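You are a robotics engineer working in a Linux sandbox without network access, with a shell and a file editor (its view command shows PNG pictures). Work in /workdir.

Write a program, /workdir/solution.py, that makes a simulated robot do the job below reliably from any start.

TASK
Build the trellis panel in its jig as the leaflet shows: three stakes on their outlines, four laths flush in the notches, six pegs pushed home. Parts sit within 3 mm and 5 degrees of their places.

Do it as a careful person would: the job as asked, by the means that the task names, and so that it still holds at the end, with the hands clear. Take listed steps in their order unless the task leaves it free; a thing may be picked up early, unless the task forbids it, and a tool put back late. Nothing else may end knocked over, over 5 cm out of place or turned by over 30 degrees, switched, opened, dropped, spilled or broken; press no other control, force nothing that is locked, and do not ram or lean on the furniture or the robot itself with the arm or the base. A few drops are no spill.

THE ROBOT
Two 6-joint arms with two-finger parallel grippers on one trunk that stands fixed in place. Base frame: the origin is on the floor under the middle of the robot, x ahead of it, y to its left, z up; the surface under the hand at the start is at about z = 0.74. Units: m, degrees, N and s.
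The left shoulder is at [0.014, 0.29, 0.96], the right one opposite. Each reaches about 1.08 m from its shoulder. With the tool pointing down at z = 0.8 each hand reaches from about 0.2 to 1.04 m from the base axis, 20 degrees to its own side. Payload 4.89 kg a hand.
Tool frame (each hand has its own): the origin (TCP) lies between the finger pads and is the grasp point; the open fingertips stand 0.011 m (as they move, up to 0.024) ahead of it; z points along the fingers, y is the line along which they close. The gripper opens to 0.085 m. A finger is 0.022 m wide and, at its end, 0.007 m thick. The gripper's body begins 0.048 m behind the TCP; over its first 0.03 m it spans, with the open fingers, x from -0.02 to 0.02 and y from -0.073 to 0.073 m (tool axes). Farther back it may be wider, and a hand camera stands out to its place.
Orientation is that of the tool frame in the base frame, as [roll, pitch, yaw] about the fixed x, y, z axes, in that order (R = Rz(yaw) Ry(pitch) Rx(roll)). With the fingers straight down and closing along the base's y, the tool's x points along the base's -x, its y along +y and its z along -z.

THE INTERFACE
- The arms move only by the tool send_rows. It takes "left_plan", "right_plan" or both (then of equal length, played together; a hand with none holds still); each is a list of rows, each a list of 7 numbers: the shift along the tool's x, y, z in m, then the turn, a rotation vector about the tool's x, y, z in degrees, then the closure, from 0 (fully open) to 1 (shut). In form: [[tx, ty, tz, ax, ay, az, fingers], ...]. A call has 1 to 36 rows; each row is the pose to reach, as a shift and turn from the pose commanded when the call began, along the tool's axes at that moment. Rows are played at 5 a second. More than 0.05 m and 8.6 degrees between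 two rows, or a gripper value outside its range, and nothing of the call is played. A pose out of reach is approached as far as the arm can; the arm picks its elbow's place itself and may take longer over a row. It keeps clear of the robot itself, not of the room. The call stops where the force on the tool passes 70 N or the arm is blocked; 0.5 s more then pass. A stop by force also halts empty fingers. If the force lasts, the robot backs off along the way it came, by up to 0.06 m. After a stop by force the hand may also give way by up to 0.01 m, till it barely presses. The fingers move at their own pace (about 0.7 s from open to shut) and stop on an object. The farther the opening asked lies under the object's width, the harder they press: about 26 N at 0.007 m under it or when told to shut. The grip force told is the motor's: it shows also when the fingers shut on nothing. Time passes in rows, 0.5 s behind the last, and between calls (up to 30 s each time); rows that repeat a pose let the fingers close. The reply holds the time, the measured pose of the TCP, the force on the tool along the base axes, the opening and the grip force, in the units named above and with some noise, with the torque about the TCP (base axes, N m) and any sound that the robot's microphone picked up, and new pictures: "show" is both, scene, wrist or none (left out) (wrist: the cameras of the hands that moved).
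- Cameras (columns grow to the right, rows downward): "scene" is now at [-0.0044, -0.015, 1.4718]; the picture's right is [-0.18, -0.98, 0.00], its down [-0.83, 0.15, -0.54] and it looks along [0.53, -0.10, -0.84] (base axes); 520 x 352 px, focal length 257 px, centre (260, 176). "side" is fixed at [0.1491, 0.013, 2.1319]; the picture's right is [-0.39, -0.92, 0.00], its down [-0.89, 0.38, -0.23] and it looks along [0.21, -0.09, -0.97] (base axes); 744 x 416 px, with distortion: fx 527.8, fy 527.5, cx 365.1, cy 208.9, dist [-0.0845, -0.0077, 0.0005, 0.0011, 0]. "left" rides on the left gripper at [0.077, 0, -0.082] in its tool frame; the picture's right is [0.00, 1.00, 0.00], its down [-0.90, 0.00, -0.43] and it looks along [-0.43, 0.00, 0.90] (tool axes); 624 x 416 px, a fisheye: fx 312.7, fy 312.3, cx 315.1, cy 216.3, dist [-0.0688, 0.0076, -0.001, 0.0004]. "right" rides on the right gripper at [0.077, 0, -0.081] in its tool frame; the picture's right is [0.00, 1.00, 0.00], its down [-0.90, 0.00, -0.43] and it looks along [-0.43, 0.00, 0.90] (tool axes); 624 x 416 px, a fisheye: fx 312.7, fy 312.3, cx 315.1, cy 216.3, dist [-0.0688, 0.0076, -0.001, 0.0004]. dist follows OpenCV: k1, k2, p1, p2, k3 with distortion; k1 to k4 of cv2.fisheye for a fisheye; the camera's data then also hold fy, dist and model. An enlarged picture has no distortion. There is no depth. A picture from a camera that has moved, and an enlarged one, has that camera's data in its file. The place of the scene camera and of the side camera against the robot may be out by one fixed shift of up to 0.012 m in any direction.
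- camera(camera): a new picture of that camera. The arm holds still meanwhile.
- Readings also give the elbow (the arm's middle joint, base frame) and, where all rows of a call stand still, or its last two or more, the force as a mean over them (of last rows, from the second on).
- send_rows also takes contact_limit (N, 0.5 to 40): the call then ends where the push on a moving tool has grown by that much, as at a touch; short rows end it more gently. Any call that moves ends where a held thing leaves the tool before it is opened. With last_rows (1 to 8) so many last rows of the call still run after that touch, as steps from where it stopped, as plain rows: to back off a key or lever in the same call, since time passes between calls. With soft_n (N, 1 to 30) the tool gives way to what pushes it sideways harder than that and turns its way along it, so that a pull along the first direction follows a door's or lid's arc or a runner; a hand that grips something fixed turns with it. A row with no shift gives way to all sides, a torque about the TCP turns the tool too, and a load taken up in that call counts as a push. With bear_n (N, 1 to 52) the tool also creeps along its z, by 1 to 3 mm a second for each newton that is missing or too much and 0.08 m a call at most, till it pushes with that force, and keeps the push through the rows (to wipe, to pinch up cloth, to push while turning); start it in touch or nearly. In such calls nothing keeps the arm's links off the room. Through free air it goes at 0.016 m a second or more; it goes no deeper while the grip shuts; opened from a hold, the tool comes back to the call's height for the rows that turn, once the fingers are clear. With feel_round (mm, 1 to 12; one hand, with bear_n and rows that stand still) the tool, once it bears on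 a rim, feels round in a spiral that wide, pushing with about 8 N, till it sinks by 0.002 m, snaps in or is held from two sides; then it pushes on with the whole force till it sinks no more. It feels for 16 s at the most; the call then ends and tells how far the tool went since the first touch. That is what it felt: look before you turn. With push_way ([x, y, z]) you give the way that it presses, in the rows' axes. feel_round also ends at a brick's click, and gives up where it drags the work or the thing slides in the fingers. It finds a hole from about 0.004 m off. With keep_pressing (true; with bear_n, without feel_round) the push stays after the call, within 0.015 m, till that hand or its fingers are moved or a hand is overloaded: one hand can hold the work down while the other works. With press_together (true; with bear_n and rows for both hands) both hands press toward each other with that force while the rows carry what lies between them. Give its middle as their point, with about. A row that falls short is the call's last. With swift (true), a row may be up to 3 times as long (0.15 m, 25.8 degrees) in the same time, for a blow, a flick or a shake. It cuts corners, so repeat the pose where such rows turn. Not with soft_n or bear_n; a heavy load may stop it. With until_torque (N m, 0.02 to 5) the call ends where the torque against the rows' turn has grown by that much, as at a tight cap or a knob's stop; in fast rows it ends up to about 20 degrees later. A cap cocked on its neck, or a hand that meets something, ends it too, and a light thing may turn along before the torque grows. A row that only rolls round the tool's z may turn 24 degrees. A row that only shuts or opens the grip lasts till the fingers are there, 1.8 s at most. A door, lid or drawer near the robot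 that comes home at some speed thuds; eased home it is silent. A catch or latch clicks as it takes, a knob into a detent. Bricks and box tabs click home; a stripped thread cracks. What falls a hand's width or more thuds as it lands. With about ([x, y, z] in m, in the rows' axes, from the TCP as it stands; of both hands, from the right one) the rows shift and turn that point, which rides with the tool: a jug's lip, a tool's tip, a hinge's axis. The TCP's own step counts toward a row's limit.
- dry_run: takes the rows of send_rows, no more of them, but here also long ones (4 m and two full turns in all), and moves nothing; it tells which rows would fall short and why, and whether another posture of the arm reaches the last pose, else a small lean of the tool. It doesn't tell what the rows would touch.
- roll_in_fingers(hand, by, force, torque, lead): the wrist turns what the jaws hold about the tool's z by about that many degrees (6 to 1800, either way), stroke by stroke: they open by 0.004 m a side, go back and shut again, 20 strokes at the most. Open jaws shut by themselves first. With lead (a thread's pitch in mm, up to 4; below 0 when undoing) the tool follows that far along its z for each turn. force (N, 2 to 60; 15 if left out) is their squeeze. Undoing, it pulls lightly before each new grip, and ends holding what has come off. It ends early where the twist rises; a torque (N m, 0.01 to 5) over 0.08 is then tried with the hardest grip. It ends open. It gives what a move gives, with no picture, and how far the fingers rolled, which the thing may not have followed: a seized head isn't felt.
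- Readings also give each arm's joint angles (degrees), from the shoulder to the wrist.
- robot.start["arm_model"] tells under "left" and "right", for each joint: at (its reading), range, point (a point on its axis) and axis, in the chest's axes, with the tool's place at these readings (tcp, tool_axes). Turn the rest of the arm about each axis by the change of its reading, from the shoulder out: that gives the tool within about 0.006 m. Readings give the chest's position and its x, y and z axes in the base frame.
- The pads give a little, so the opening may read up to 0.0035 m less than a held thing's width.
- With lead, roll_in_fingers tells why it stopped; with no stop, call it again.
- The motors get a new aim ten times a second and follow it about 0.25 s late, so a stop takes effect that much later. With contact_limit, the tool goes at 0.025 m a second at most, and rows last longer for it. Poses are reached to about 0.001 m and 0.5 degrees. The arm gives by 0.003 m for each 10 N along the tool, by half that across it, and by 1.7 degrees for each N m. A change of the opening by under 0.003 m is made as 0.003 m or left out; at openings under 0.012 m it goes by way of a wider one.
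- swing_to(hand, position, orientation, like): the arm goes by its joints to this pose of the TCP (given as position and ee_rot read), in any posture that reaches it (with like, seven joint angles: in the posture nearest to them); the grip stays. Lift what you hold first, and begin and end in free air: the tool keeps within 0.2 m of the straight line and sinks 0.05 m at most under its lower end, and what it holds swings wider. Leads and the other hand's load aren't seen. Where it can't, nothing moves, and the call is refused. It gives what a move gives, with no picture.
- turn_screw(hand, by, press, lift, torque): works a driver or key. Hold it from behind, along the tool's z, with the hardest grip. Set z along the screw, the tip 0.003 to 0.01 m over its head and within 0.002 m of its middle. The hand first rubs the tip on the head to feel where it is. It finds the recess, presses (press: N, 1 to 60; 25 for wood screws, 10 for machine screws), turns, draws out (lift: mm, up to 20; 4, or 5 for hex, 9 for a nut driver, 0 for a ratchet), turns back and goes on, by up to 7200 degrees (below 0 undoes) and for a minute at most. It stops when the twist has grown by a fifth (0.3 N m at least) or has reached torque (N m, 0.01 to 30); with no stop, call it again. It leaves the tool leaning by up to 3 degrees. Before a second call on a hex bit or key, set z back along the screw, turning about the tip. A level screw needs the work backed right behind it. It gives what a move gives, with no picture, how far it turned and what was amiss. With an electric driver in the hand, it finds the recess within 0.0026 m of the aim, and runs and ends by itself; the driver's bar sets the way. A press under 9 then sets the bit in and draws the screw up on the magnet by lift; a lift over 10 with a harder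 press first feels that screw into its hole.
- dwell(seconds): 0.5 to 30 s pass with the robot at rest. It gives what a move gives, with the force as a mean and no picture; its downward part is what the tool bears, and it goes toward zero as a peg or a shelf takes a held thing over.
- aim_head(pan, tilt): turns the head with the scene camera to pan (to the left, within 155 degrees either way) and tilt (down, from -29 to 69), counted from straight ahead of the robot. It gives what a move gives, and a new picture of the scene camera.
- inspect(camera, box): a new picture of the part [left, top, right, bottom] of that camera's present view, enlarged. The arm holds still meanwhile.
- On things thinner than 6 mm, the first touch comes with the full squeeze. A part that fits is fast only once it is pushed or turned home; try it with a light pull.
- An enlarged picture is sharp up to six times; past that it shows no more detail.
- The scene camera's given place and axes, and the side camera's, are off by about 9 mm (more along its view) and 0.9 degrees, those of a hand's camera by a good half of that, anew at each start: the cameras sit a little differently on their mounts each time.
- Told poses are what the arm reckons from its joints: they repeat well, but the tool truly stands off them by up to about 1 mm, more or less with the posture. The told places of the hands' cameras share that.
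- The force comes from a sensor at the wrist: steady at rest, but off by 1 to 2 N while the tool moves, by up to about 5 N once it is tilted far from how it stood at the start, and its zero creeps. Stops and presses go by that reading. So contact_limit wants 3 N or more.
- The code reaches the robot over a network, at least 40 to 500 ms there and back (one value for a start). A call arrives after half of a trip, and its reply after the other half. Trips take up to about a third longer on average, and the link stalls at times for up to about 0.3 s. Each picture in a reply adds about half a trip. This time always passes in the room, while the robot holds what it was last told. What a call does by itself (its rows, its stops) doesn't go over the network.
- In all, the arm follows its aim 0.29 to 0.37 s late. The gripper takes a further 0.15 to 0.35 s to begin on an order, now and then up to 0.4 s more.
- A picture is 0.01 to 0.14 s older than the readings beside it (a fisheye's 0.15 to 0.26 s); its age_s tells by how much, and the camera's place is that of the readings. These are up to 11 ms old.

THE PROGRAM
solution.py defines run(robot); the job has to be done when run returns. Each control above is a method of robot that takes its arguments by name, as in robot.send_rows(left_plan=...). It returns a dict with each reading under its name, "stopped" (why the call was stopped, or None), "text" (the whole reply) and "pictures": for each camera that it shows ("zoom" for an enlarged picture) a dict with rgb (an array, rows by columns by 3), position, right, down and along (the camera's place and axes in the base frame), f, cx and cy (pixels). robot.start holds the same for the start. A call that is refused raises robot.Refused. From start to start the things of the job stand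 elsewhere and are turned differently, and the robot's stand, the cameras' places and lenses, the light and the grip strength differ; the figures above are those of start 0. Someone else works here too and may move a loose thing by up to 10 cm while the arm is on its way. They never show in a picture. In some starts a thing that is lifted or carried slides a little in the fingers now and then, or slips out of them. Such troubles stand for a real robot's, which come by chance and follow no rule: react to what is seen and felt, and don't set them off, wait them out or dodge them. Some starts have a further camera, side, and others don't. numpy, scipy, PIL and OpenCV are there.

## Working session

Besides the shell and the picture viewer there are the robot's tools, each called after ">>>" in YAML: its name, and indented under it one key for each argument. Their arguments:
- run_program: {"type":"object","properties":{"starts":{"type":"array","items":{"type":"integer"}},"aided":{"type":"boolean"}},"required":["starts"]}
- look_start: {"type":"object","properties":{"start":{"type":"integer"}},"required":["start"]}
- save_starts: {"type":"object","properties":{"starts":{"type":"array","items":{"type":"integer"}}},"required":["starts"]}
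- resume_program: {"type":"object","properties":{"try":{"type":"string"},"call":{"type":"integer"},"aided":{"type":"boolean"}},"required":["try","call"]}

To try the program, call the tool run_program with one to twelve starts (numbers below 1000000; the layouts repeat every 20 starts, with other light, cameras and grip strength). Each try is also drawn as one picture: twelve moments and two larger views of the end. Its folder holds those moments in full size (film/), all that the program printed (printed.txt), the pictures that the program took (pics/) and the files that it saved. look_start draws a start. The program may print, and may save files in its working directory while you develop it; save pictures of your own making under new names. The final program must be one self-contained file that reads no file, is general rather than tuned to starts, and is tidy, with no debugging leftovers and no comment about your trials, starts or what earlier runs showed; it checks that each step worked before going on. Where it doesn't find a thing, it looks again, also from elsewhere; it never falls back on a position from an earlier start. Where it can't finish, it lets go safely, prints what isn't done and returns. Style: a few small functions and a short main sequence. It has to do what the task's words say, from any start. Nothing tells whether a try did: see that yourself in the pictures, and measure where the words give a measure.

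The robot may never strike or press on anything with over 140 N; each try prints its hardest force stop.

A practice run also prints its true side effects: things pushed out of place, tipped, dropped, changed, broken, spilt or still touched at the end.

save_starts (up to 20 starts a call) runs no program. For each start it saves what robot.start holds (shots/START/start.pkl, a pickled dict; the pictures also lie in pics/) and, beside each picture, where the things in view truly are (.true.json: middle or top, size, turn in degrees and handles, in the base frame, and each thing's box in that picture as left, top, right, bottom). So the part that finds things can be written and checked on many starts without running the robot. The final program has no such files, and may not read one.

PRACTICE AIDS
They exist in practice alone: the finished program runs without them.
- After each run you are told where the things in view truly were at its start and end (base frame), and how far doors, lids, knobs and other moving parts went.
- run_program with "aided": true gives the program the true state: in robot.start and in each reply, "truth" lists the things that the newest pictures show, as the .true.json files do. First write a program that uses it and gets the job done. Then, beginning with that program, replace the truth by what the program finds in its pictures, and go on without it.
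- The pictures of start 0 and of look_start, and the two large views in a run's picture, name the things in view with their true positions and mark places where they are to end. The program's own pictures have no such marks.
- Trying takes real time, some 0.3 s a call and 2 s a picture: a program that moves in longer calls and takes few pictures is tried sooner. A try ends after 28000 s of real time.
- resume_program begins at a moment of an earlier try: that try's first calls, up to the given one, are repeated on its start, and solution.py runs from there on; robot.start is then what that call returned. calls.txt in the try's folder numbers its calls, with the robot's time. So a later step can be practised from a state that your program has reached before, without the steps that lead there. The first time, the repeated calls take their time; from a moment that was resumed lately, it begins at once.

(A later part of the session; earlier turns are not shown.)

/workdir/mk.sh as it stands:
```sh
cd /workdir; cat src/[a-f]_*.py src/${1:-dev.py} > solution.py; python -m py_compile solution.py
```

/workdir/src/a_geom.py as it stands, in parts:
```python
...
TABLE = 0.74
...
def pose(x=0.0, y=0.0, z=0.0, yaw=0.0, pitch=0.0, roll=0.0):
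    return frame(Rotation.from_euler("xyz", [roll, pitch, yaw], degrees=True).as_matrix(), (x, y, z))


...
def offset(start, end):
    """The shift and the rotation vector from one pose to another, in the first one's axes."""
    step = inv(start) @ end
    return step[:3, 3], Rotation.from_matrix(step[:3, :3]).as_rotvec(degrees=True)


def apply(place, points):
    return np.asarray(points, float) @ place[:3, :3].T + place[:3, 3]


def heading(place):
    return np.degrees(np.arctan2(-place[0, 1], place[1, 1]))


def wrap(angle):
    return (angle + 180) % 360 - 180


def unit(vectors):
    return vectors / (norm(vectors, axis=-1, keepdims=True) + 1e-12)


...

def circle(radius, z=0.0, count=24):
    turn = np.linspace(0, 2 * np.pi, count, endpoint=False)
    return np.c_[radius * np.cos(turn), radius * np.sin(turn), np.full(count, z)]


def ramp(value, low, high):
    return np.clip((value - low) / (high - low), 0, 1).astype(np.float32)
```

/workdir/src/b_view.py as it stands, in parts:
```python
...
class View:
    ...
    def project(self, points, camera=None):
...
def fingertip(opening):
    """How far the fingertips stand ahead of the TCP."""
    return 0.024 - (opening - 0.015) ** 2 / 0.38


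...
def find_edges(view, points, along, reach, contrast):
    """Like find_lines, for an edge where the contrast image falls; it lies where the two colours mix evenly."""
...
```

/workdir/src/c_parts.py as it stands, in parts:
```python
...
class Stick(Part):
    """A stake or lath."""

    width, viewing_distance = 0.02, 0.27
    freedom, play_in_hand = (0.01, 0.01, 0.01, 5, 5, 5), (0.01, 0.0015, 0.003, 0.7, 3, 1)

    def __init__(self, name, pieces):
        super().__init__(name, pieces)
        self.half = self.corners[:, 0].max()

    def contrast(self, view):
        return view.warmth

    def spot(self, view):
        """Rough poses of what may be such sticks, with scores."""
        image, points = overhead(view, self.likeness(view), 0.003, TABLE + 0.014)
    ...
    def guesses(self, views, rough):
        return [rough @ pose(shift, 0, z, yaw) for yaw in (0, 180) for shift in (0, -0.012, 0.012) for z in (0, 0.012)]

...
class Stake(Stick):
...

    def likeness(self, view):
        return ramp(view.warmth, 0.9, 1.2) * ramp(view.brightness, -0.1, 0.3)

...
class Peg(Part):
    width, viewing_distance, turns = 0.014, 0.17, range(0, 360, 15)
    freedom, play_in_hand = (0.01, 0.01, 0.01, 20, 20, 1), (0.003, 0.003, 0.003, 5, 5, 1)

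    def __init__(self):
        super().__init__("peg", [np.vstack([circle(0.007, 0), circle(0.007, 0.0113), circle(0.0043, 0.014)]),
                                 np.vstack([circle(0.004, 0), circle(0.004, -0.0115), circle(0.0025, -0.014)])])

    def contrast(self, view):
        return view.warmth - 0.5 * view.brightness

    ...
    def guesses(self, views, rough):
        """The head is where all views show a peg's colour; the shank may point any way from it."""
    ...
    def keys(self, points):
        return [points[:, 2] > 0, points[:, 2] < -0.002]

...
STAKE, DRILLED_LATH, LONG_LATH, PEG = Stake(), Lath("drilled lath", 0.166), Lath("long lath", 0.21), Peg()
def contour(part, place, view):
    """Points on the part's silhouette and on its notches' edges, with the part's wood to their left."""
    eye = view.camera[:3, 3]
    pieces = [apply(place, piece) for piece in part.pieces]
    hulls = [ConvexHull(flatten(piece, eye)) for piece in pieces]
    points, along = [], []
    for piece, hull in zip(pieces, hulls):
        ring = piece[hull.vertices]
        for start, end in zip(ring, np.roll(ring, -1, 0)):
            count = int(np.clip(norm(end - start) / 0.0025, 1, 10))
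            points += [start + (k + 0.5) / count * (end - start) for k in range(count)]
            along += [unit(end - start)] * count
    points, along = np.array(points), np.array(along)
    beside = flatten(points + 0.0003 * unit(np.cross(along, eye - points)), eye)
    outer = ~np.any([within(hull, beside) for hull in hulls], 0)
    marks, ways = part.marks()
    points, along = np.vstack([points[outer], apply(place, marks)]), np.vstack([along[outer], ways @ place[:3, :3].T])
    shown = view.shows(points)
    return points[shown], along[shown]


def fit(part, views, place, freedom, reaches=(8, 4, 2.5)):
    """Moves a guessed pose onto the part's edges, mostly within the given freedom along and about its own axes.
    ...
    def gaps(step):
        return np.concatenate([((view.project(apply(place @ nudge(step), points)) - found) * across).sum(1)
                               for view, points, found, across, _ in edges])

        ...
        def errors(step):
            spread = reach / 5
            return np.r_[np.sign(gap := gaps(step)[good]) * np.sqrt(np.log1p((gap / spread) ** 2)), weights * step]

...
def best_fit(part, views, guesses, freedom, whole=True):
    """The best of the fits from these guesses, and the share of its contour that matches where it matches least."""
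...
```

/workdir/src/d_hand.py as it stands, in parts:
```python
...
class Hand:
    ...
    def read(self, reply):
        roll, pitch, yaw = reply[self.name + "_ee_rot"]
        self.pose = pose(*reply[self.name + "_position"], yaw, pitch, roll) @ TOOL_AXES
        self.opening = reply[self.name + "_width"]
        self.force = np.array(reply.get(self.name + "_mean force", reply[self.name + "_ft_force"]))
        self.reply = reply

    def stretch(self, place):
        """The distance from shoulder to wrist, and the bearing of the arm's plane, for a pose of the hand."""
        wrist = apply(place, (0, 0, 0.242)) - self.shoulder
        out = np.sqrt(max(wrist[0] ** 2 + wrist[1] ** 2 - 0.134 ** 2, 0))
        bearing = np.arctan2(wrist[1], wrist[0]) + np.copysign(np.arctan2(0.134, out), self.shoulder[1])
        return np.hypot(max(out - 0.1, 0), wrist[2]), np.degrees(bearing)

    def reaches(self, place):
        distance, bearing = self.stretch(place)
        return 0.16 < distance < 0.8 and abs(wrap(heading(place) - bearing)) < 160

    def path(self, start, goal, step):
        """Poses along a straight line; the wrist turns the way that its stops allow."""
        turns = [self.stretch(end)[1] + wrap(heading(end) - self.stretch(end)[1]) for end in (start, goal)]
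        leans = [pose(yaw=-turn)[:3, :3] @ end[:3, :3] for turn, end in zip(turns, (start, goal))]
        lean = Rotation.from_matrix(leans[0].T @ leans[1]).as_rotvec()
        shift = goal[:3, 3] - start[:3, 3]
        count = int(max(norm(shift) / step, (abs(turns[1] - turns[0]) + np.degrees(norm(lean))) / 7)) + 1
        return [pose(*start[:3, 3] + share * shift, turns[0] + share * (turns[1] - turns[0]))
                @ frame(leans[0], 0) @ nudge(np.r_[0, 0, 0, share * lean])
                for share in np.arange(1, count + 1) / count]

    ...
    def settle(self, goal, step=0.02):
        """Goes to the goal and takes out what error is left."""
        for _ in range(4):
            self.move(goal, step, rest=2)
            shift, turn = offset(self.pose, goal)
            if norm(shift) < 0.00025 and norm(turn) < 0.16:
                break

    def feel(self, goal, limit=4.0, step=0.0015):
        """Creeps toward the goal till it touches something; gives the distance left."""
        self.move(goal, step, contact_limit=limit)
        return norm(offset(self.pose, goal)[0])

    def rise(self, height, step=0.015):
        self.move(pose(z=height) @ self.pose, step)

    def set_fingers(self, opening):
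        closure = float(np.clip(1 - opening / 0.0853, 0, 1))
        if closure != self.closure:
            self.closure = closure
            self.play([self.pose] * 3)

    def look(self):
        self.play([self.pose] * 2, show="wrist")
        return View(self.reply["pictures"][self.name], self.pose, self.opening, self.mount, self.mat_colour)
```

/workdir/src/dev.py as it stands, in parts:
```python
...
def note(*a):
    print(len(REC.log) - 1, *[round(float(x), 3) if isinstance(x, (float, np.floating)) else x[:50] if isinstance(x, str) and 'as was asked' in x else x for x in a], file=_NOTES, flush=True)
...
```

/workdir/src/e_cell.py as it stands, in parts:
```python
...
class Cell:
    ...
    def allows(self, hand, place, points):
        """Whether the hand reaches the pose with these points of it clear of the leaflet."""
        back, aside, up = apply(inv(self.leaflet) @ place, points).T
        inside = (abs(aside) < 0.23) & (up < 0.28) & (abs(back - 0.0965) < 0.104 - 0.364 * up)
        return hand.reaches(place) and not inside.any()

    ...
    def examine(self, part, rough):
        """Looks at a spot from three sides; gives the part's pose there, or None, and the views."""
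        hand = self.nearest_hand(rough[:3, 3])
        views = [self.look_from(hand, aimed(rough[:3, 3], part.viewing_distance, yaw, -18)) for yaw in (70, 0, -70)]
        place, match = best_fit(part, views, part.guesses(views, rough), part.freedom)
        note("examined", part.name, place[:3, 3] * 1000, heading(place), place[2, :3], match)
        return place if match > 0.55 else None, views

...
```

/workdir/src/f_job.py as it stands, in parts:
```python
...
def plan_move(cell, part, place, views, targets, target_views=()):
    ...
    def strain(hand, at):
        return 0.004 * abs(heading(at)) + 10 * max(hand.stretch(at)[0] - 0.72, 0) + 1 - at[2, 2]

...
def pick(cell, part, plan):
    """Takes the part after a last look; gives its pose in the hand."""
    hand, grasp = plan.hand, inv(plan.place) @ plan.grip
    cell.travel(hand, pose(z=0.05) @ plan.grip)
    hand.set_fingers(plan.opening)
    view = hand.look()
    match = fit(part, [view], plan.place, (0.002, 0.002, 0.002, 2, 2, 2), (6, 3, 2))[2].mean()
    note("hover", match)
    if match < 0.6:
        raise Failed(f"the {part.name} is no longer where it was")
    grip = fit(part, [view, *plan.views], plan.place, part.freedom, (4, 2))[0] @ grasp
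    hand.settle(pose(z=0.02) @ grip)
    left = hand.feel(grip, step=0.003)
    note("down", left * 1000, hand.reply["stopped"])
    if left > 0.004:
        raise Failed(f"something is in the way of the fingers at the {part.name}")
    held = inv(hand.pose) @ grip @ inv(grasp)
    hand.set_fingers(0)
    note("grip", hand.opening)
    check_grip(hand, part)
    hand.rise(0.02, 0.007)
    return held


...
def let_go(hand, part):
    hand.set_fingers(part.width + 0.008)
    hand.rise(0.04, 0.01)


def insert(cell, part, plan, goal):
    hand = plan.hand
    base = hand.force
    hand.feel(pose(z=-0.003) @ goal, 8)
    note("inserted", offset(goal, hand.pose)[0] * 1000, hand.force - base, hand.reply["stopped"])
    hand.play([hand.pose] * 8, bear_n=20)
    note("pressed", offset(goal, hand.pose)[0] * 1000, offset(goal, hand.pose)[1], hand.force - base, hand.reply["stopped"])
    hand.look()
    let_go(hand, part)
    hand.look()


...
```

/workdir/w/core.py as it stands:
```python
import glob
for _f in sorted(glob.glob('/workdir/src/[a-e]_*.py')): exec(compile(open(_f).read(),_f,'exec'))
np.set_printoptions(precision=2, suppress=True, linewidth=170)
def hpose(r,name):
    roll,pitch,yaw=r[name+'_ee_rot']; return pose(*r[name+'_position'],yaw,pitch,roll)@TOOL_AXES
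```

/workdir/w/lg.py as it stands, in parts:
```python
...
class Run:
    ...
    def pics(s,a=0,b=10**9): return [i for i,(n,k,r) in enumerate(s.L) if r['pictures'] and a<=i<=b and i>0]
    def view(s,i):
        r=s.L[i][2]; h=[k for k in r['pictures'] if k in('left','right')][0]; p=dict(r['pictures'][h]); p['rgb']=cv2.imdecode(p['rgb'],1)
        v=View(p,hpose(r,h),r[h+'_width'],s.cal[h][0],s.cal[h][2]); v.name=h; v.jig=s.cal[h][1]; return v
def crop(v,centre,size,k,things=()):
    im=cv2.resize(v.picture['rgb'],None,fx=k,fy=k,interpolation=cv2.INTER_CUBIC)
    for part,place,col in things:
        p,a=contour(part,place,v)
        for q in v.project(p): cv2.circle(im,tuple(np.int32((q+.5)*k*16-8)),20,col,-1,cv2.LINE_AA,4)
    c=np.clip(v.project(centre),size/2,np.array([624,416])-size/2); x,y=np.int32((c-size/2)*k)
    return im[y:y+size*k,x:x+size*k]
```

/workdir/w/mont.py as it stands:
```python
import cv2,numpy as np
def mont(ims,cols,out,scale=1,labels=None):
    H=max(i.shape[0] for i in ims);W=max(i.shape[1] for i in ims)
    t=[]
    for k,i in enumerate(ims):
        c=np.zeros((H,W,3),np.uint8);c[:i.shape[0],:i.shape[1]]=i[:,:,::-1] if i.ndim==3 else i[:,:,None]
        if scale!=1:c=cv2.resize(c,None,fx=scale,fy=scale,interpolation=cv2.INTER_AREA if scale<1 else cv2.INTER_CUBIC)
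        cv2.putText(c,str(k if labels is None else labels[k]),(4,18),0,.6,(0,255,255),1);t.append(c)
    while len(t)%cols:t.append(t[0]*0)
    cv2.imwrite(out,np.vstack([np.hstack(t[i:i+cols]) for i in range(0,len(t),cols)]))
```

View /workdir/w/a.png

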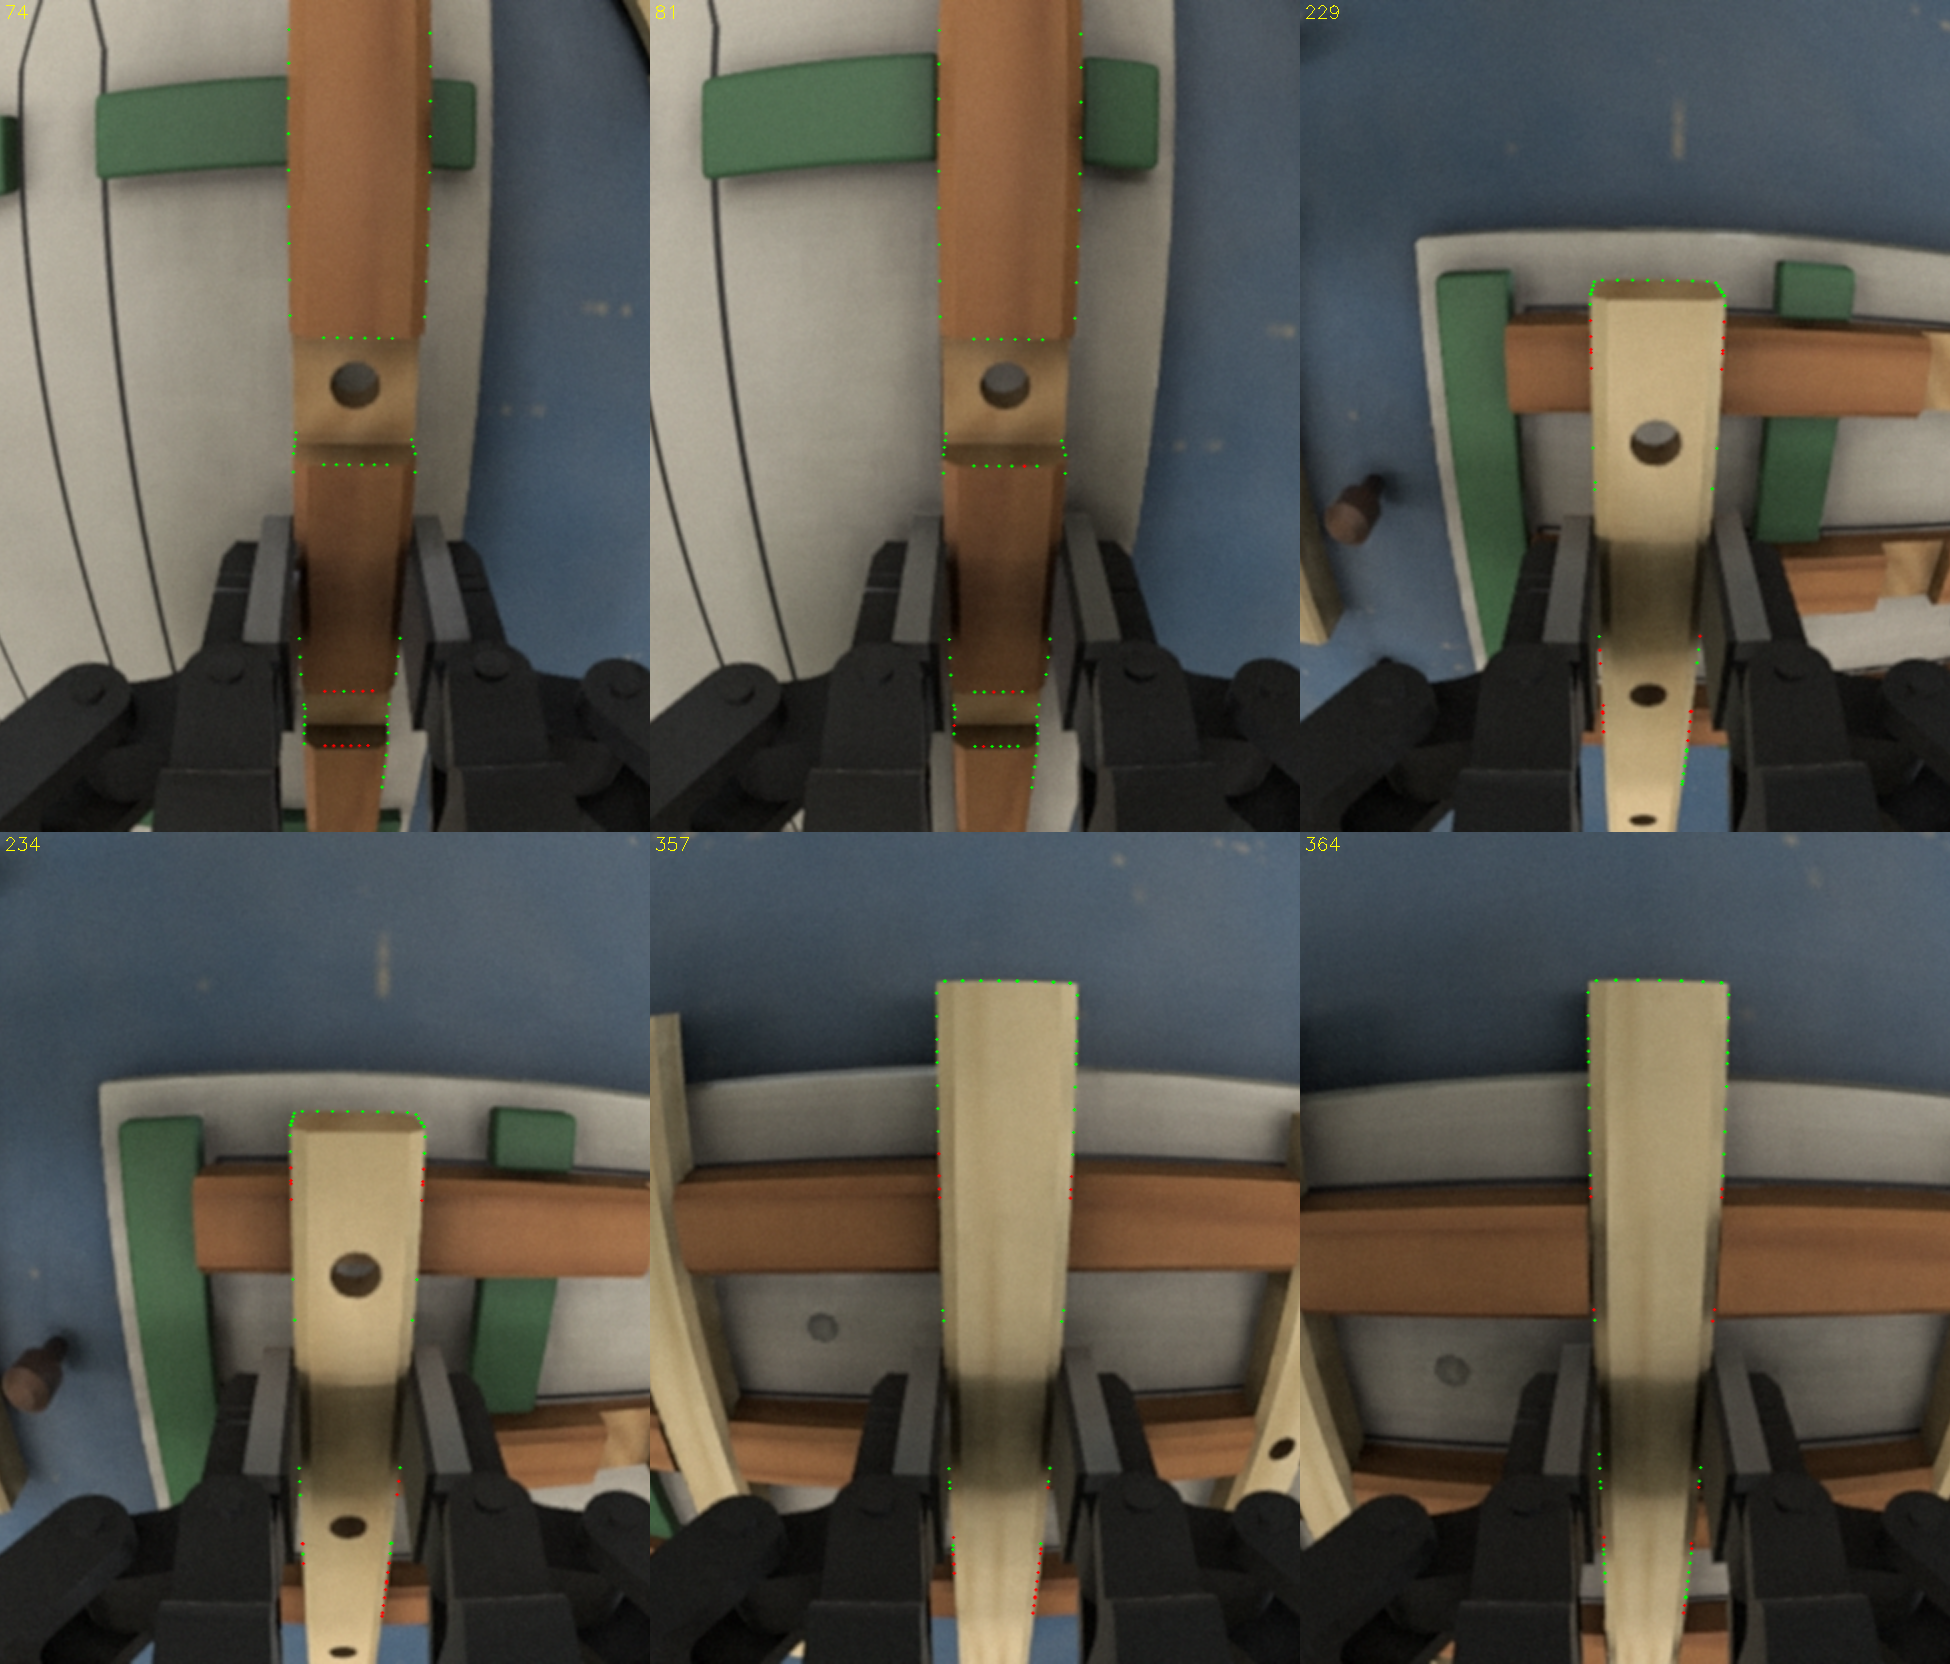

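```bash
cd /workdir/w; python - <<'E'
from lg import *
R=Run('008'); ims=[]
for end,P in ((485,pose(.67212,-.29275,.747,143.79,90)),(630,pose(.40025,-.34266,.747,57.6,90))):
    V=[R.view(i) for i in R.pics(end-5,end+4)]
    f,p,ok=fit(PEG,V,P,PEG.freedom); print(f[:3,3]*1000,ok.mean())
    ims+=[crop(v,f[:3,3],80,5,[(PEG,f,(0,255,0))]) for v in V]
    G=[]
    for v in V:
        pts,al=contour(PEG,f,v); px,ac,h=find_edges(v,pts,al,3,PEG.contrast(v))
        g=((px-v.project(pts))*ac).sum(1)*norm(pts-v.camera[:3,3],axis=1)/.313
        G+=list(zip(apply(inv(f),pts)[h,2]*1000,g[h]))
    G=np.array(G); print([(z,round(float(G[abs(G[:,0]-z)<1,1].mean()),2)) for z in range(-14,15,2) if (abs(G[:,0]-z)<1).any()])
mont(ims,4,'a.png')
E
```

```text
[ 672.08 -292.74  747.14] 0.8656716417910447
[(-14, -0.1), (-12, -0.29), (-10, -0.3), (-8, -0.28), (-4, -0.18), (-2, -0.25), (0, -0.81), (2, -0.37), (4, -0.37), (8, -0.38), (10, -0.39), (12, -0.41), (14, -0.21)]
[ 400.17 -342.5   747.01] 0.8316831683168316
[(-14, -0.05), (-12, -0.3), (-10, -0.22), (-8, -0.19), (-4, -0.16), (-2, -0.04), (0, -0.82), (2, -0.27), (4, -0.29), (8, -0.24), (10, -0.14), (12, -0.32), (14, -0.14)]
```

View /workdir/w/a.png

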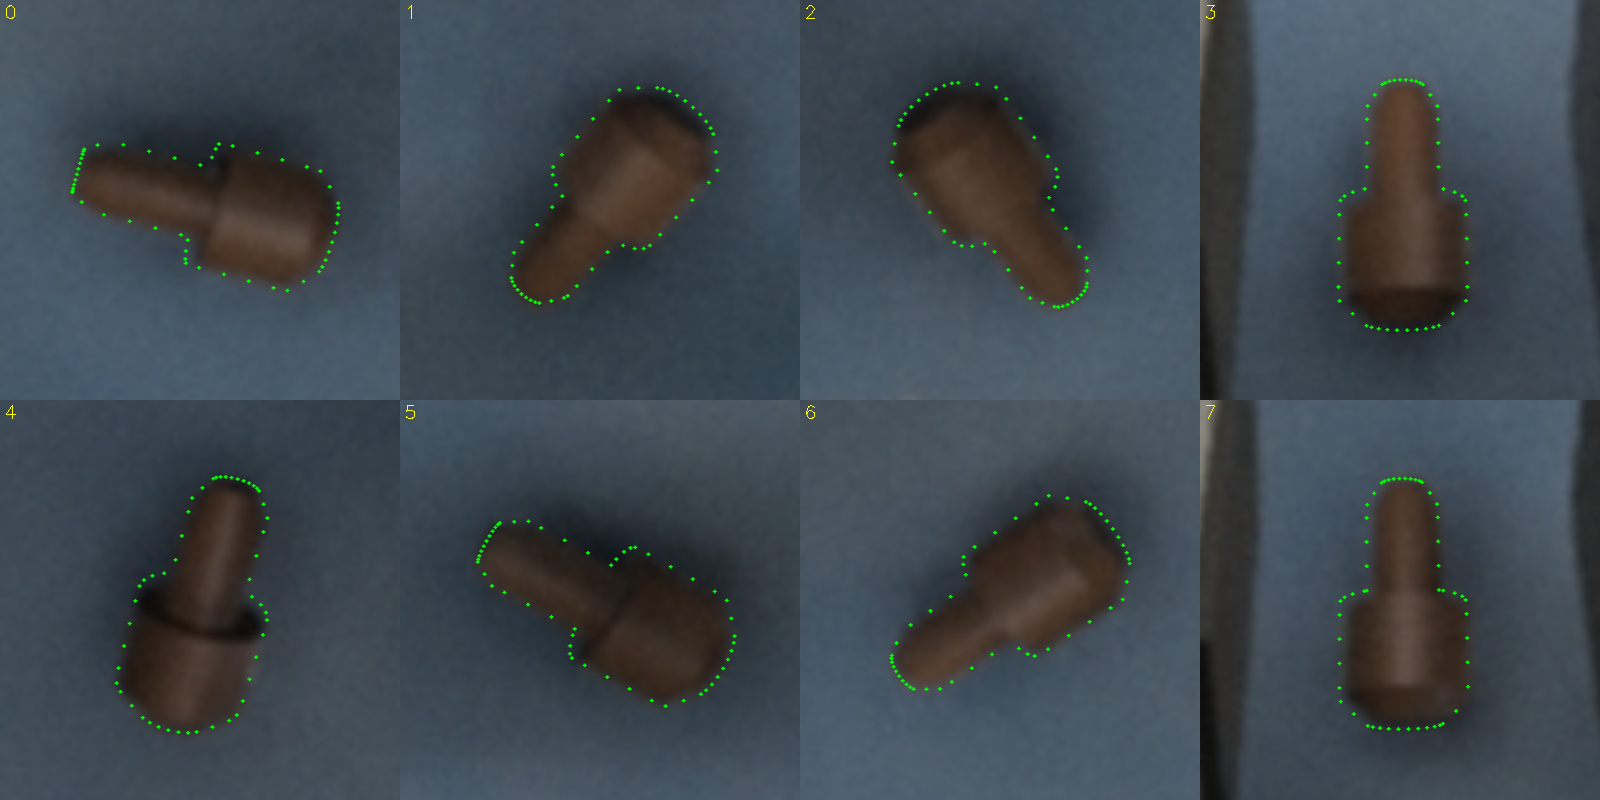

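```bash
cd /workdir; python - <<'E'
s=open('src/c_parts.py').read()
s=s.replace('''[np.vstack([circle(0.007, 0), circle(0.007, 0.0113), circle(0.0043, 0.014)]),
                                 np.vstack([circle(0.004, 0), circle(0.004, -0.0115), circle(0.0025, -0.014)])])''','''[np.vstack([circle(0.0068, 0.0008), circle(0.0068, 0.0112), circle(0.0042, 0.0139)]),
                                 np.vstack([circle(0.0038, 0.0008), circle(0.0038, -0.011), circle(0.0022, -0.0139)])])''')
s=s.replace("return [points[:, 2] > 0, points[:, 2] < -0.002]","return [points[:, 2] > 0, points[:, 2] < -0.001]")
s=s.replace("count = int(np.clip(norm(end - start) / 0.0025, 1, 10))","count = int(np.clip(norm(end - start) / 0.0025, 1, 40))")
s=s.replace("(0.01, 0.01, 0.01, 5, 5, 5), (0.01, 0.0015, 0.003, 0.7, 3, 1)","(0.01, 0.01, 0.01, 0.3, 5, 5), (0.005, 0.001, 0.001, 0.1, 1, 0.5)")
s=s.replace("(0.01, 0.01, 0.01, 20, 20, 1), (0.003, 0.003, 0.003, 5, 5, 1)","(0.01, 0.01, 0.01, 12, 12, 1), (0.001, 0.001, 0.001, 2, 2, 1)")
s=s.replace('''    def likeness(self, view):
        return ramp(view.warmth, 0.2, 0.4)''','''    def contrast(self, view):
        return np.minimum(view.warmth, 2.05 - view.warmth)

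    def likeness(self, view):
        return ramp(view.warmth, 0.2, 0.4)''')
s=s.replace('''            spread = reach / 5
            return np.r_[np.sign(gap := gaps(step)[good]) * np.sqrt(np.log1p((gap / spread) ** 2)), weights * step]''','''            gap = gaps(step)[good] * 5 / reach
            return np.r_[np.sign(gap) * np.sqrt(np.log1p(gap ** 2) * 12 * len(views) / len(good)), weights * step]''')
open('src/c_parts.py','w').write(s)
s=open('src/a_geom.py').read()
s=s.replace("def circle(radius, z=0.0, count=24)","def circle(radius, z=0.0, count=20)")
open('src/a_geom.py','w').write(s)
s=open('src/d_hand.py').read()
i=s.index("    def stretch("); j=s.index("    def path(")
s=s[:i]+'''    def bearing(self, place):
        """The heading of the arm's upright plane for a pose of the hand."""
        x, y, _ = apply(place, (0, 0, 0.242)) - self.shoulder
        return np.degrees(np.arctan2(y, x) + np.copysign(np.arcsin(0.134 / max(np.hypot(x, y), 0.134)), self.shoulder[1]))

    def margin(self, place):
        """Roughly how far a pose lies within the arm's reach, with the forearm off the trunk and the bench."""
        bearing = self.bearing(place)
        outward, normal = pose(yaw=bearing)[:3, :2].T
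        link = unit(np.cross(normal, place[:3, 2]))
        wrist = apply(place, (0, 0, 0.242)) - 0.1 * link
        stretch = np.hypot((wrist - self.shoulder) @ outward, wrist[2] - self.shoulder[2])
        twist = np.degrees(np.arctan2(link @ place[:3, 1], link @ place[:3, 0]))
        across = -bearing * np.sign(self.shoulder[1])
        return min(0.8 - stretch, 3 * (stretch - 0.16), (160 - abs(twist)) / 200, (53 - across) / 200, wrist[2] - TABLE - 0.11)

'''+s[j:]
s=s.replace("turns = [self.stretch(end)[1] + wrap(heading(end) - self.stretch(end)[1]) for end in (start, goal)]","turns = [self.bearing(end) + wrap(heading(end) - self.bearing(end)) for end in (start, goal)]")
open('src/d_hand.py','w').write(s)
s=open('src/e_cell.py').read()
s=s.replace("return hand.reaches(place) and not","return hand.margin(place) > 0 and not")
s=s.replace("place, match = best_fit(part, views, part.guesses(views, rough), part.freedom)","place, match = best_fit(part, views, part.guesses(views, rough), part.freedom)\n        if part is PEG and place[2, 2] > 0.99:\n            place = pose(*apply(place, (0, 0, 0.007))) @ pose(z=-0.007)")
s=s.replace("part.viewing_distance, yaw, -18))","part.viewing_distance, yaw, -22))")
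open('src/e_cell.py','w').write(s)
s=open('src/f_job.py').read()
s=s.replace("10 * max(hand.stretch(at)[0] - 0.72, 0)","15 * max(0.07 - hand.margin(at), 0)")
s=s.replace("grip = fit(part, [view, *plan.views], plan.place, part.freedom, (4, 2))[0] @ grasp","grip = fit(part, [view, *plan.views], plan.place, (0.002, 0.002, 0.002, 0.1, 0.1, 1), (4, 2))[0] @ grasp")
s=s.replace('''    hand.feel(pose(z=-0.003) @ goal, 8)
''','''    if part is PEG:
        hand.feel(goal, 4)
        note("peg in", offset(goal, hand.pose)[0] * 1000, hand.force - base, hand.reply["stopped"])
        hand.look()
        let_go(hand, part)
        hand.look()
        hand.set_fingers(0)
        home = plan.target @ pose(z=0.014 + fingertip(0))
        home = pose(*home[:3, 3], heading(goal))
        hand.settle(pose(z=0.017) @ home)
        base = hand.force
        for limit in (4, 12, 25, 40):
            hand.feel(pose(z=-0.005 - limit * 0.0003) @ home, limit, 0.001)
            note("  push", limit, offset(home, hand.pose)[0] * 1000, hand.force - base, hand.reply["stopped"])
        hand.rise(0.03)
        return
    hand.feel(pose(z=-0.003) @ goal, 8)
''')
open('src/f_job.py','w').write(s)
E
sh mk.sh
```

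```text
(no output)
```

>>> run_program:
  starts: [0,1,2,3,4,8]

```text
start 0: the program ran to its end; ended at 1269 s after 637 calls; force stops 0; side effects: none; picture: runs/009_start0/film.png
truly, at the start (base frame, m): notched stake middle [0.318, -0.296, 0.748], turned -93.0 degrees; notched stake middle [0.377, -0.177, 0.748], turned -88.0 degrees; notched stake middle [0.42, -0.13, 0.748], turned -90.0 degrees; drilled lath middle [0.655, 0.068, 0.748], turned 115.0 degrees; long lath middle [0.409, 0.095, 0.748], turned 0.0 degrees; long lath middle [0.62, 0.218, 0.748], turned -163.0 degrees; drilled lath middle [0.396, 0.178, 0.748], turned -30.0 degrees; wooden peg middle [0.538, -0.52, 0.754], turned 171.0 degrees; wooden peg middle [0.626, -0.476, 0.754], turned 158.0 degrees; wooden peg middle [0.612, -0.385, 0.754], turned 80.0 degrees; wooden peg middle [0.371, -0.442, 0.754], turned 69.0 degrees; wooden peg middle [0.399, -0.39, 0.754], turned 31.0 degrees; wooden peg middle [0.532, -0.37, 0.754], turned -31.0 degrees; leaflet middle [0.858, -0.119, 0.873], turned -88.0 degrees; peg holder middle [0.515, -0.44, 0.751], turned -90.0 degrees; masking tape middle [0.87, 0.31, 0.752], turned -90.0 degrees
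truly, at the end (base frame, m): notched stake middle [0.318, -0.296, 0.748], turned -93.0 degrees; notched stake middle [0.548, -0.14, 0.76], turned -90.0 degrees; notched stake middle [0.488, -0.14, 0.76], turned -90.0 degrees; drilled lath middle [0.547, -0.065, 0.76], turned 180.0 degrees; long lath middle [0.548, -0.14, 0.76], turned 0.0 degrees; long lath middle [0.548, -0.215, 0.76], turned 180.0 degrees; drilled lath middle [0.548, -0.29, 0.76], turned 0.0 degrees; wooden peg middle [0.548, -0.29, 0.767], turned -168.0 degrees; wooden peg middle [0.607, -0.065, 0.767], turned 108.0 degrees; wooden peg middle [0.488, -0.29, 0.767], turned 75.0 degrees; wooden peg middle [0.487, -0.065, 0.767], turned 75.0 degrees; wooden peg middle [0.608, -0.29, 0.767], turned 32.0 degrees; wooden peg middle [0.547, -0.065, 0.767], turned 46.0 degrees; grooved post middle [0.432, 0.735, 0.811], turned 90.0 degrees; grooved post middle [0.358, 0.735, 0.811], turned 0.0 degrees; short side board middle [0.565, 0.696, 0.77], turned 0.0 degrees

start 1: the program ran to its end; ended at 2071 s after 937 calls; force stops 0; side effects: none; picture: runs/009_start1/film.png
truly, at the start (base frame, m): notched stake middle [0.476, -0.024, 0.748], turned -90.0 degrees; notched stake middle [0.519, 0.055, 0.748], turned -91.0 degrees; notched stake middle [0.57, -0.002, 0.748], turned -89.0 degrees; drilled lath middle [0.646, 0.261, 0.748], turned 0.0 degrees; long lath middle [0.663, 0.207, 0.748], turned -1.0 degrees; long lath middle [0.632, 0.322, 0.748], turned 5.0 degrees; drilled lath middle [0.638, 0.445, 0.748], turned -83.0 degrees; wooden peg middle [0.524, -0.345, 0.754], turned 81.0 degrees; wooden peg middle [0.454, -0.258, 0.754], turned 140.0 degrees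; wooden peg middle [0.517, -0.196, 0.754], turned 116.0 degrees; wooden peg middle [0.571, -0.28, 0.754], turned 89.0 degrees; wooden peg middle [0.804, -0.127, 0.754], turned 89.0 degrees; wooden peg middle [0.874, -0.259, 0.754], turned 88.0 degrees; peg holder middle [0.665, -0.34, 0.751], turned -90.0 degrees
truly, at the end (base frame, m): notched stake middle [0.758, -0.04, 0.76], turned -90.0 degrees; notched stake middle [0.638, -0.04, 0.76], turned -90.0 degrees; notched stake middle [0.698, -0.04, 0.76], turned -90.0 degrees; drilled lath middle [0.698, -0.19, 0.76], turned 0.0 degrees; long lath middle [0.698, -0.115, 0.767], turned 1.0 degrees; long lath middle [0.698, -0.04, 0.76], turned 0.0 degrees; drilled lath middle [0.698, 0.035, 0.76], turned 0.0 degrees; wooden peg middle [0.699, 0.035, 0.767], turned 75.0 degrees; wooden peg middle [0.698, -0.19, 0.767], turned 135.0 degrees; wooden peg middle [0.758, -0.19, 0.767], turned 113.0 degrees; wooden peg middle [0.758, 0.035, 0.767], turned 88.0 degrees; wooden peg middle [0.805, -0.127, 0.754], turned 89.0 degrees; wooden peg middle [0.638, -0.19, 0.767], turned 74.0 degrees; grooved post middle [0.508, 0.835, 0.811], turned 0.0 degrees; grooved post middle [0.582, 0.835, 0.811], turned 90.0 degrees; post holder middle [0.545, 0.875, 0.754], turned -90.0 degrees

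start 2: the program ran to its end; ended at 1317 s after 660 calls; force stops 0; side effects: none; picture: runs/009_start2/film.png
truly, at the start (base frame, m): notched stake middle [0.373, 0.036, 0.748], turned 92.0 degrees; notched stake middle [0.426, 0.038, 0.748], turned -87.0 degrees; notched stake middle [0.47, 0.02, 0.748], turned -90.0 degrees; drilled lath middle [0.433, 0.358, 0.748], turned -172.0 degrees; long lath middle [0.522, 0.272, 0.748], turned -2.0 degrees; long lath middle [0.647, 0.427, 0.748], turned 176.0 degrees; drilled lath middle [0.662, 0.359, 0.748], turned 169.0 degrees; wooden peg middle [0.374, -0.31, 0.754], turned -132.0 degrees; wooden peg middle [0.449, -0.275, 0.754], turned -129.0 degrees; wooden peg middle [0.46, -0.391, 0.754], turned 82.0 degrees; wooden peg middle [0.466, -0.204, 0.754], turned 138.0 degrees; wooden peg middle [0.67, -0.268, 0.754], turned -91.0 degrees; wooden peg middle [0.418, -0.184, 0.754], turned 109.0 degrees; peg holder middle [0.565, -0.29, 0.751], turned -90.0 degrees; leaflet middle [0.841, 0.059, 0.873], turned -94.0 degrees; masking tape middle [0.92, 0.46, 0.752], turned -90.0 degrees
truly, at the end (base frame, m): notched stake middle [0.538, 0.01, 0.76], turned -90.0 degrees; notched stake middle [0.598, 0.01, 0.76], turned -90.0 degrees; notched stake middle [0.658, 0.011, 0.76], turned -90.0 degrees; drilled lath middle [0.598, -0.14, 0.76], turned -180.0 degrees; long lath middle [0.598, 0.01, 0.76], turned 0.0 degrees; long lath middle [0.598, -0.065, 0.76], turned -180.0 degrees; drilled lath middle [0.597, 0.085, 0.76], turned -180.0 degrees; wooden peg middle [0.598, -0.14, 0.767], turned -134.0 degrees; wooden peg middle [0.538, 0.085, 0.767], turned -132.0 degrees; wooden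 peg middle [0.657, 0.085, 0.767], turned 78.0 degrees; wooden peg middle [0.658, -0.14, 0.767], turned 135.0 degrees; wooden peg middle [0.538, -0.14, 0.767], turned -92.0 degrees; wooden peg middle [0.597, 0.085, 0.767], turned 105.0 degrees; short side board middle [0.615, 0.846, 0.77], turned 0.0 degrees

start 3: the program ran to its end; ended at 2011 s after 919 calls; force stops 0; side effects: none; picture: runs/009_start3/film.png
truly, at the start (base frame, m): notched stake middle [0.428, 0.096, 0.748], turned -89.0 degrees; notched stake middle [0.467, 0.12, 0.748], turned -90.0 degrees; notched stake middle [0.517, 0.078, 0.748], turned -89.0 degrees; drilled lath middle [0.618, 0.361, 0.748], turned 10.0 degrees; long lath middle [0.61, 0.3, 0.748], turned 178.0 degrees; long lath middle [0.697, 0.428, 0.748], turned 7.0 degrees; drilled lath middle [0.527, 0.535, 0.748], turned -22.0 degrees; wooden peg middle [0.526, -0.33, 0.754], turned 1.0 degrees; wooden peg middle [0.744, -0.006, 0.754], turned 119.0 degrees; wooden peg middle [0.804, -0.18, 0.754], turned -104.0 degrees; wooden peg middle [0.73, -0.175, 0.754], turned 72.0 degrees; wooden peg middle [0.744, -0.327, 0.754], turned -100.0 degrees; wooden peg middle [0.81, -0.132, 0.754], turned -95.0 degrees; peg holder middle [0.615, -0.24, 0.751], turned -90.0 degrees; leaflet middle [0.929, 0.126, 0.873], turned -86.0 degrees
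truly, at the end (base frame, m): notched stake middle [0.648, 0.06, 0.76], turned -90.0 degrees; notched stake middle [0.708, 0.06, 0.76], turned -90.0 degrees; notched stake middle [0.588, 0.06, 0.76], turned -90.0 degrees; drilled lath middle [0.648, -0.09, 0.76], turned 0.0 degrees; long lath middle [0.647, -0.016, 0.768], turned 180.0 degrees; long lath middle [0.648, 0.06, 0.76], turned 0.0 degrees; drilled lath middle [0.648, 0.134, 0.76], turned 0.0 degrees; wooden peg middle [0.648, -0.09, 0.767], turned 2.0 degrees; wooden peg middle [0.745, -0.005, 0.754], turned 119.0 degrees; wooden peg middle [0.708, -0.09, 0.767], turned -105.0 degrees; wooden peg middle [0.708, 0.134, 0.767], turned 74.0 degrees; wooden peg middle [0.588, -0.09, 0.767], turned -102.0 degrees; wooden peg middle [0.648, 0.134, 0.767], turned -98.0 degrees; grooved post middle [0.458, 0.935, 0.811], turned 0.0 degrees; grooved post middle [0.532, 0.935, 0.811], turned 90.0 degrees

start 4: the program crashed; ended at 149 s after 68 calls; force stops 0; side effects: none; picture: runs/009_start4/film.png
truly, at the start (base frame, m): notched stake middle [0.482, -0.111, 0.748], turned -90.0 degrees; notched stake middle [0.52, -0.09, 0.748], turned -90.0 degrees; notched stake middle [0.569, -0.134, 0.748], turned -86.0 degrees; drilled lath middle [0.668, 0.161, 0.748], turned -169.0 degrees; long lath middle [0.513, 0.247, 0.748], turned -74.0 degrees; long lath middle [0.751, 0.271, 0.748], turned -8.0 degrees; drilled lath middle [0.695, 0.393, 0.748], turned 166.0 degrees; wooden peg middle [0.457, -0.376, 0.754], turned -165.0 degrees; wooden peg middle [0.491, -0.377, 0.754], turned -134.0 degrees; wooden peg middle [0.772, -0.454, 0.754], turned -115.0 degrees; wooden peg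 middle [0.638, -0.507, 0.754], turned 138.0 degrees; wooden peg middle [0.533, -0.353, 0.754], turned 16.0 degrees; wooden peg middle [0.603, -0.482, 0.754], turned -75.0 degrees; peg holder middle [0.665, -0.39, 0.751], turned -90.0 degrees
truly, at the end (base frame, m): notched stake middle [0.483, -0.112, 0.748], turned -91.0 degrees; notched stake middle [0.522, -0.09, 0.748], turned -89.0 degrees; notched stake middle [0.569, -0.134, 0.748], turned -86.0 degrees; drilled lath middle [0.668, 0.161, 0.748], turned -169.0 degrees; long lath middle [0.513, 0.247, 0.748], turned -74.0 degrees; long lath middle [0.751, 0.271, 0.748], turned -8.0 degrees; drilled lath middle [0.695, 0.393, 0.748], turned 166.0 degrees; wooden peg middle [0.457, -0.376, 0.754], turned -165.0 degrees; wooden peg middle [0.491, -0.377, 0.754], turned -134.0 degrees; wooden peg middle [0.772, -0.454, 0.754], turned -115.0 degrees; wooden peg middle [0.638, -0.507, 0.754], turned 138.0 degrees; wooden peg middle [0.533, -0.353, 0.754], turned 16.0 degrees; wooden peg middle [0.603, -0.482, 0.754], turned -75.0 degrees; peg holder middle [0.665, -0.39, 0.751], turned -90.0 degrees; grooved post middle [0.508, 0.785, 0.811], turned 0.0 degrees; grooved post middle [0.582, 0.785, 0.811], turned 90.0 degrees
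Traceback (most recent call last):
  File "solution.py", line 944, in run
    try: _run(rec)
         ~~~~^^^^^
  File "solution.py", line 906, in run
    build_in(cell, STAKE, pose(0, v, 0.008))
    ~~~~~~~~^^^^^^^^^^^^^^^^^^^^^^^^^^^^^^^^
  File "solution.py", line 895, in build_in
    insert(cell, part, plan, deliver(cell, part, plan, pick(cell, part, plan)))
                             ~~~~~~~^^^^^^^^^^^^^^^^^^^^^^^^^^^^^^^^^^^^^^^^^^
  File "solution.py", line 839, in deliver
    cell.travel(hand, pose(z=0.035) @ plan.target @ inv(held), apply(held, part.corners))
    ~~~~~~~~~~~^^^^^^^^^^^^^^^^^^^^^^^^^^^^^^^^^^^^^^^^^^^^^^^^^^^^^^^^^^^^^^^^^^^^^^^^^^
  File "solution.py", line 690, in travel
    if not (hand.play(route) and (end[2, 3] < goal[2, 3] + 0.001 or hand.move(goal, 0.02))):
            ~~~~~~~~~^^^^^^^
  File "solution.py", line 607, in play
    self.read(self.robot.send_rows(**{self.name + "_plan": rows}, **options))
              ~~~~~~~~~~~~~~~~~~~~^^^^^^^^^^^^^^^^^^^^^^^^^^^^^^^^^^^^^^^^^^
  File "solution.py", line 927, in f
    r = getattr(s.robot, n)(**kw); s.add(n, kw, r)
Refused: row 1 steps farther than a row can; nothing moved

start 8: the program ran to its end; ended at 1343 s after 674 calls; force stops 0; side effects: none; picture: runs/009_start8/film.png
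truly, at the start (base frame, m): notched stake middle [0.411, -0.036, 0.748], turned -89.0 degrees; notched stake middle [0.463, -0.003, 0.748], turned -90.0 degrees; notched stake middle [0.509, -0.076, 0.748], turned -92.0 degrees; drilled lath middle [0.609, 0.443, 0.748], turned 175.0 degrees; long lath middle [0.607, 0.194, 0.748], turned -1.0 degrees; long lath middle [0.492, 0.274, 0.748], turned -8.0 degrees; drilled lath middle [0.758, 0.345, 0.748], turned -141.0 degrees; wooden peg middle [0.674, -0.444, 0.754], turned -157.0 degrees; wooden peg middle [0.455, -0.278, 0.754], turned 12.0 degrees; wooden peg middle [0.749, -0.237, 0.754], turned 35.0 degrees; wooden peg middle [0.556, -0.195, 0.754], turned -154.0 degrees; wooden peg middle [0.82, -0.255, 0.754], turned -115.0 degrees; wooden peg middle [0.723, -0.293, 0.754], turned -115.0 degrees; peg holder middle [0.615, -0.34, 0.751], turned -90.0 degrees
truly, at the end (base frame, m): notched stake middle [0.648, -0.04, 0.76], turned -90.0 degrees; notched stake middle [0.708, -0.04, 0.76], turned -90.0 degrees; notched stake middle [0.588, -0.04, 0.76], turned -90.0 degrees; drilled lath middle [0.648, 0.035, 0.76], turned -180.0 degrees; long lath middle [0.648, -0.115, 0.76], turned 0.0 degrees; long lath middle [0.648, -0.04, 0.76], turned 0.0 degrees; drilled lath middle [0.648, -0.191, 0.76], turned 180.0 degrees; wooden peg middle [0.648, -0.191, 0.767], turned -163.0 degrees; wooden peg middle [0.708, -0.191, 0.767], turned 14.0 degrees; wooden peg middle [0.765, 0.031, 0.747], turned 89.0 degrees; wooden peg middle [0.556, -0.195, 0.754], turned -154.0 degrees; wooden peg middle [0.587, -0.19, 0.767], turned -140.0 degrees; wooden peg middle [0.648, 0.035, 0.767], turned -112.0 degrees; grooved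 post middle [0.458, 0.835, 0.811], turned 0.0 degrees; grooved post middle [0.532, 0.835, 0.811], turned 90.0 degrees; post holder middle [0.495, 0.875, 0.754], turned -90.0 degrees
```

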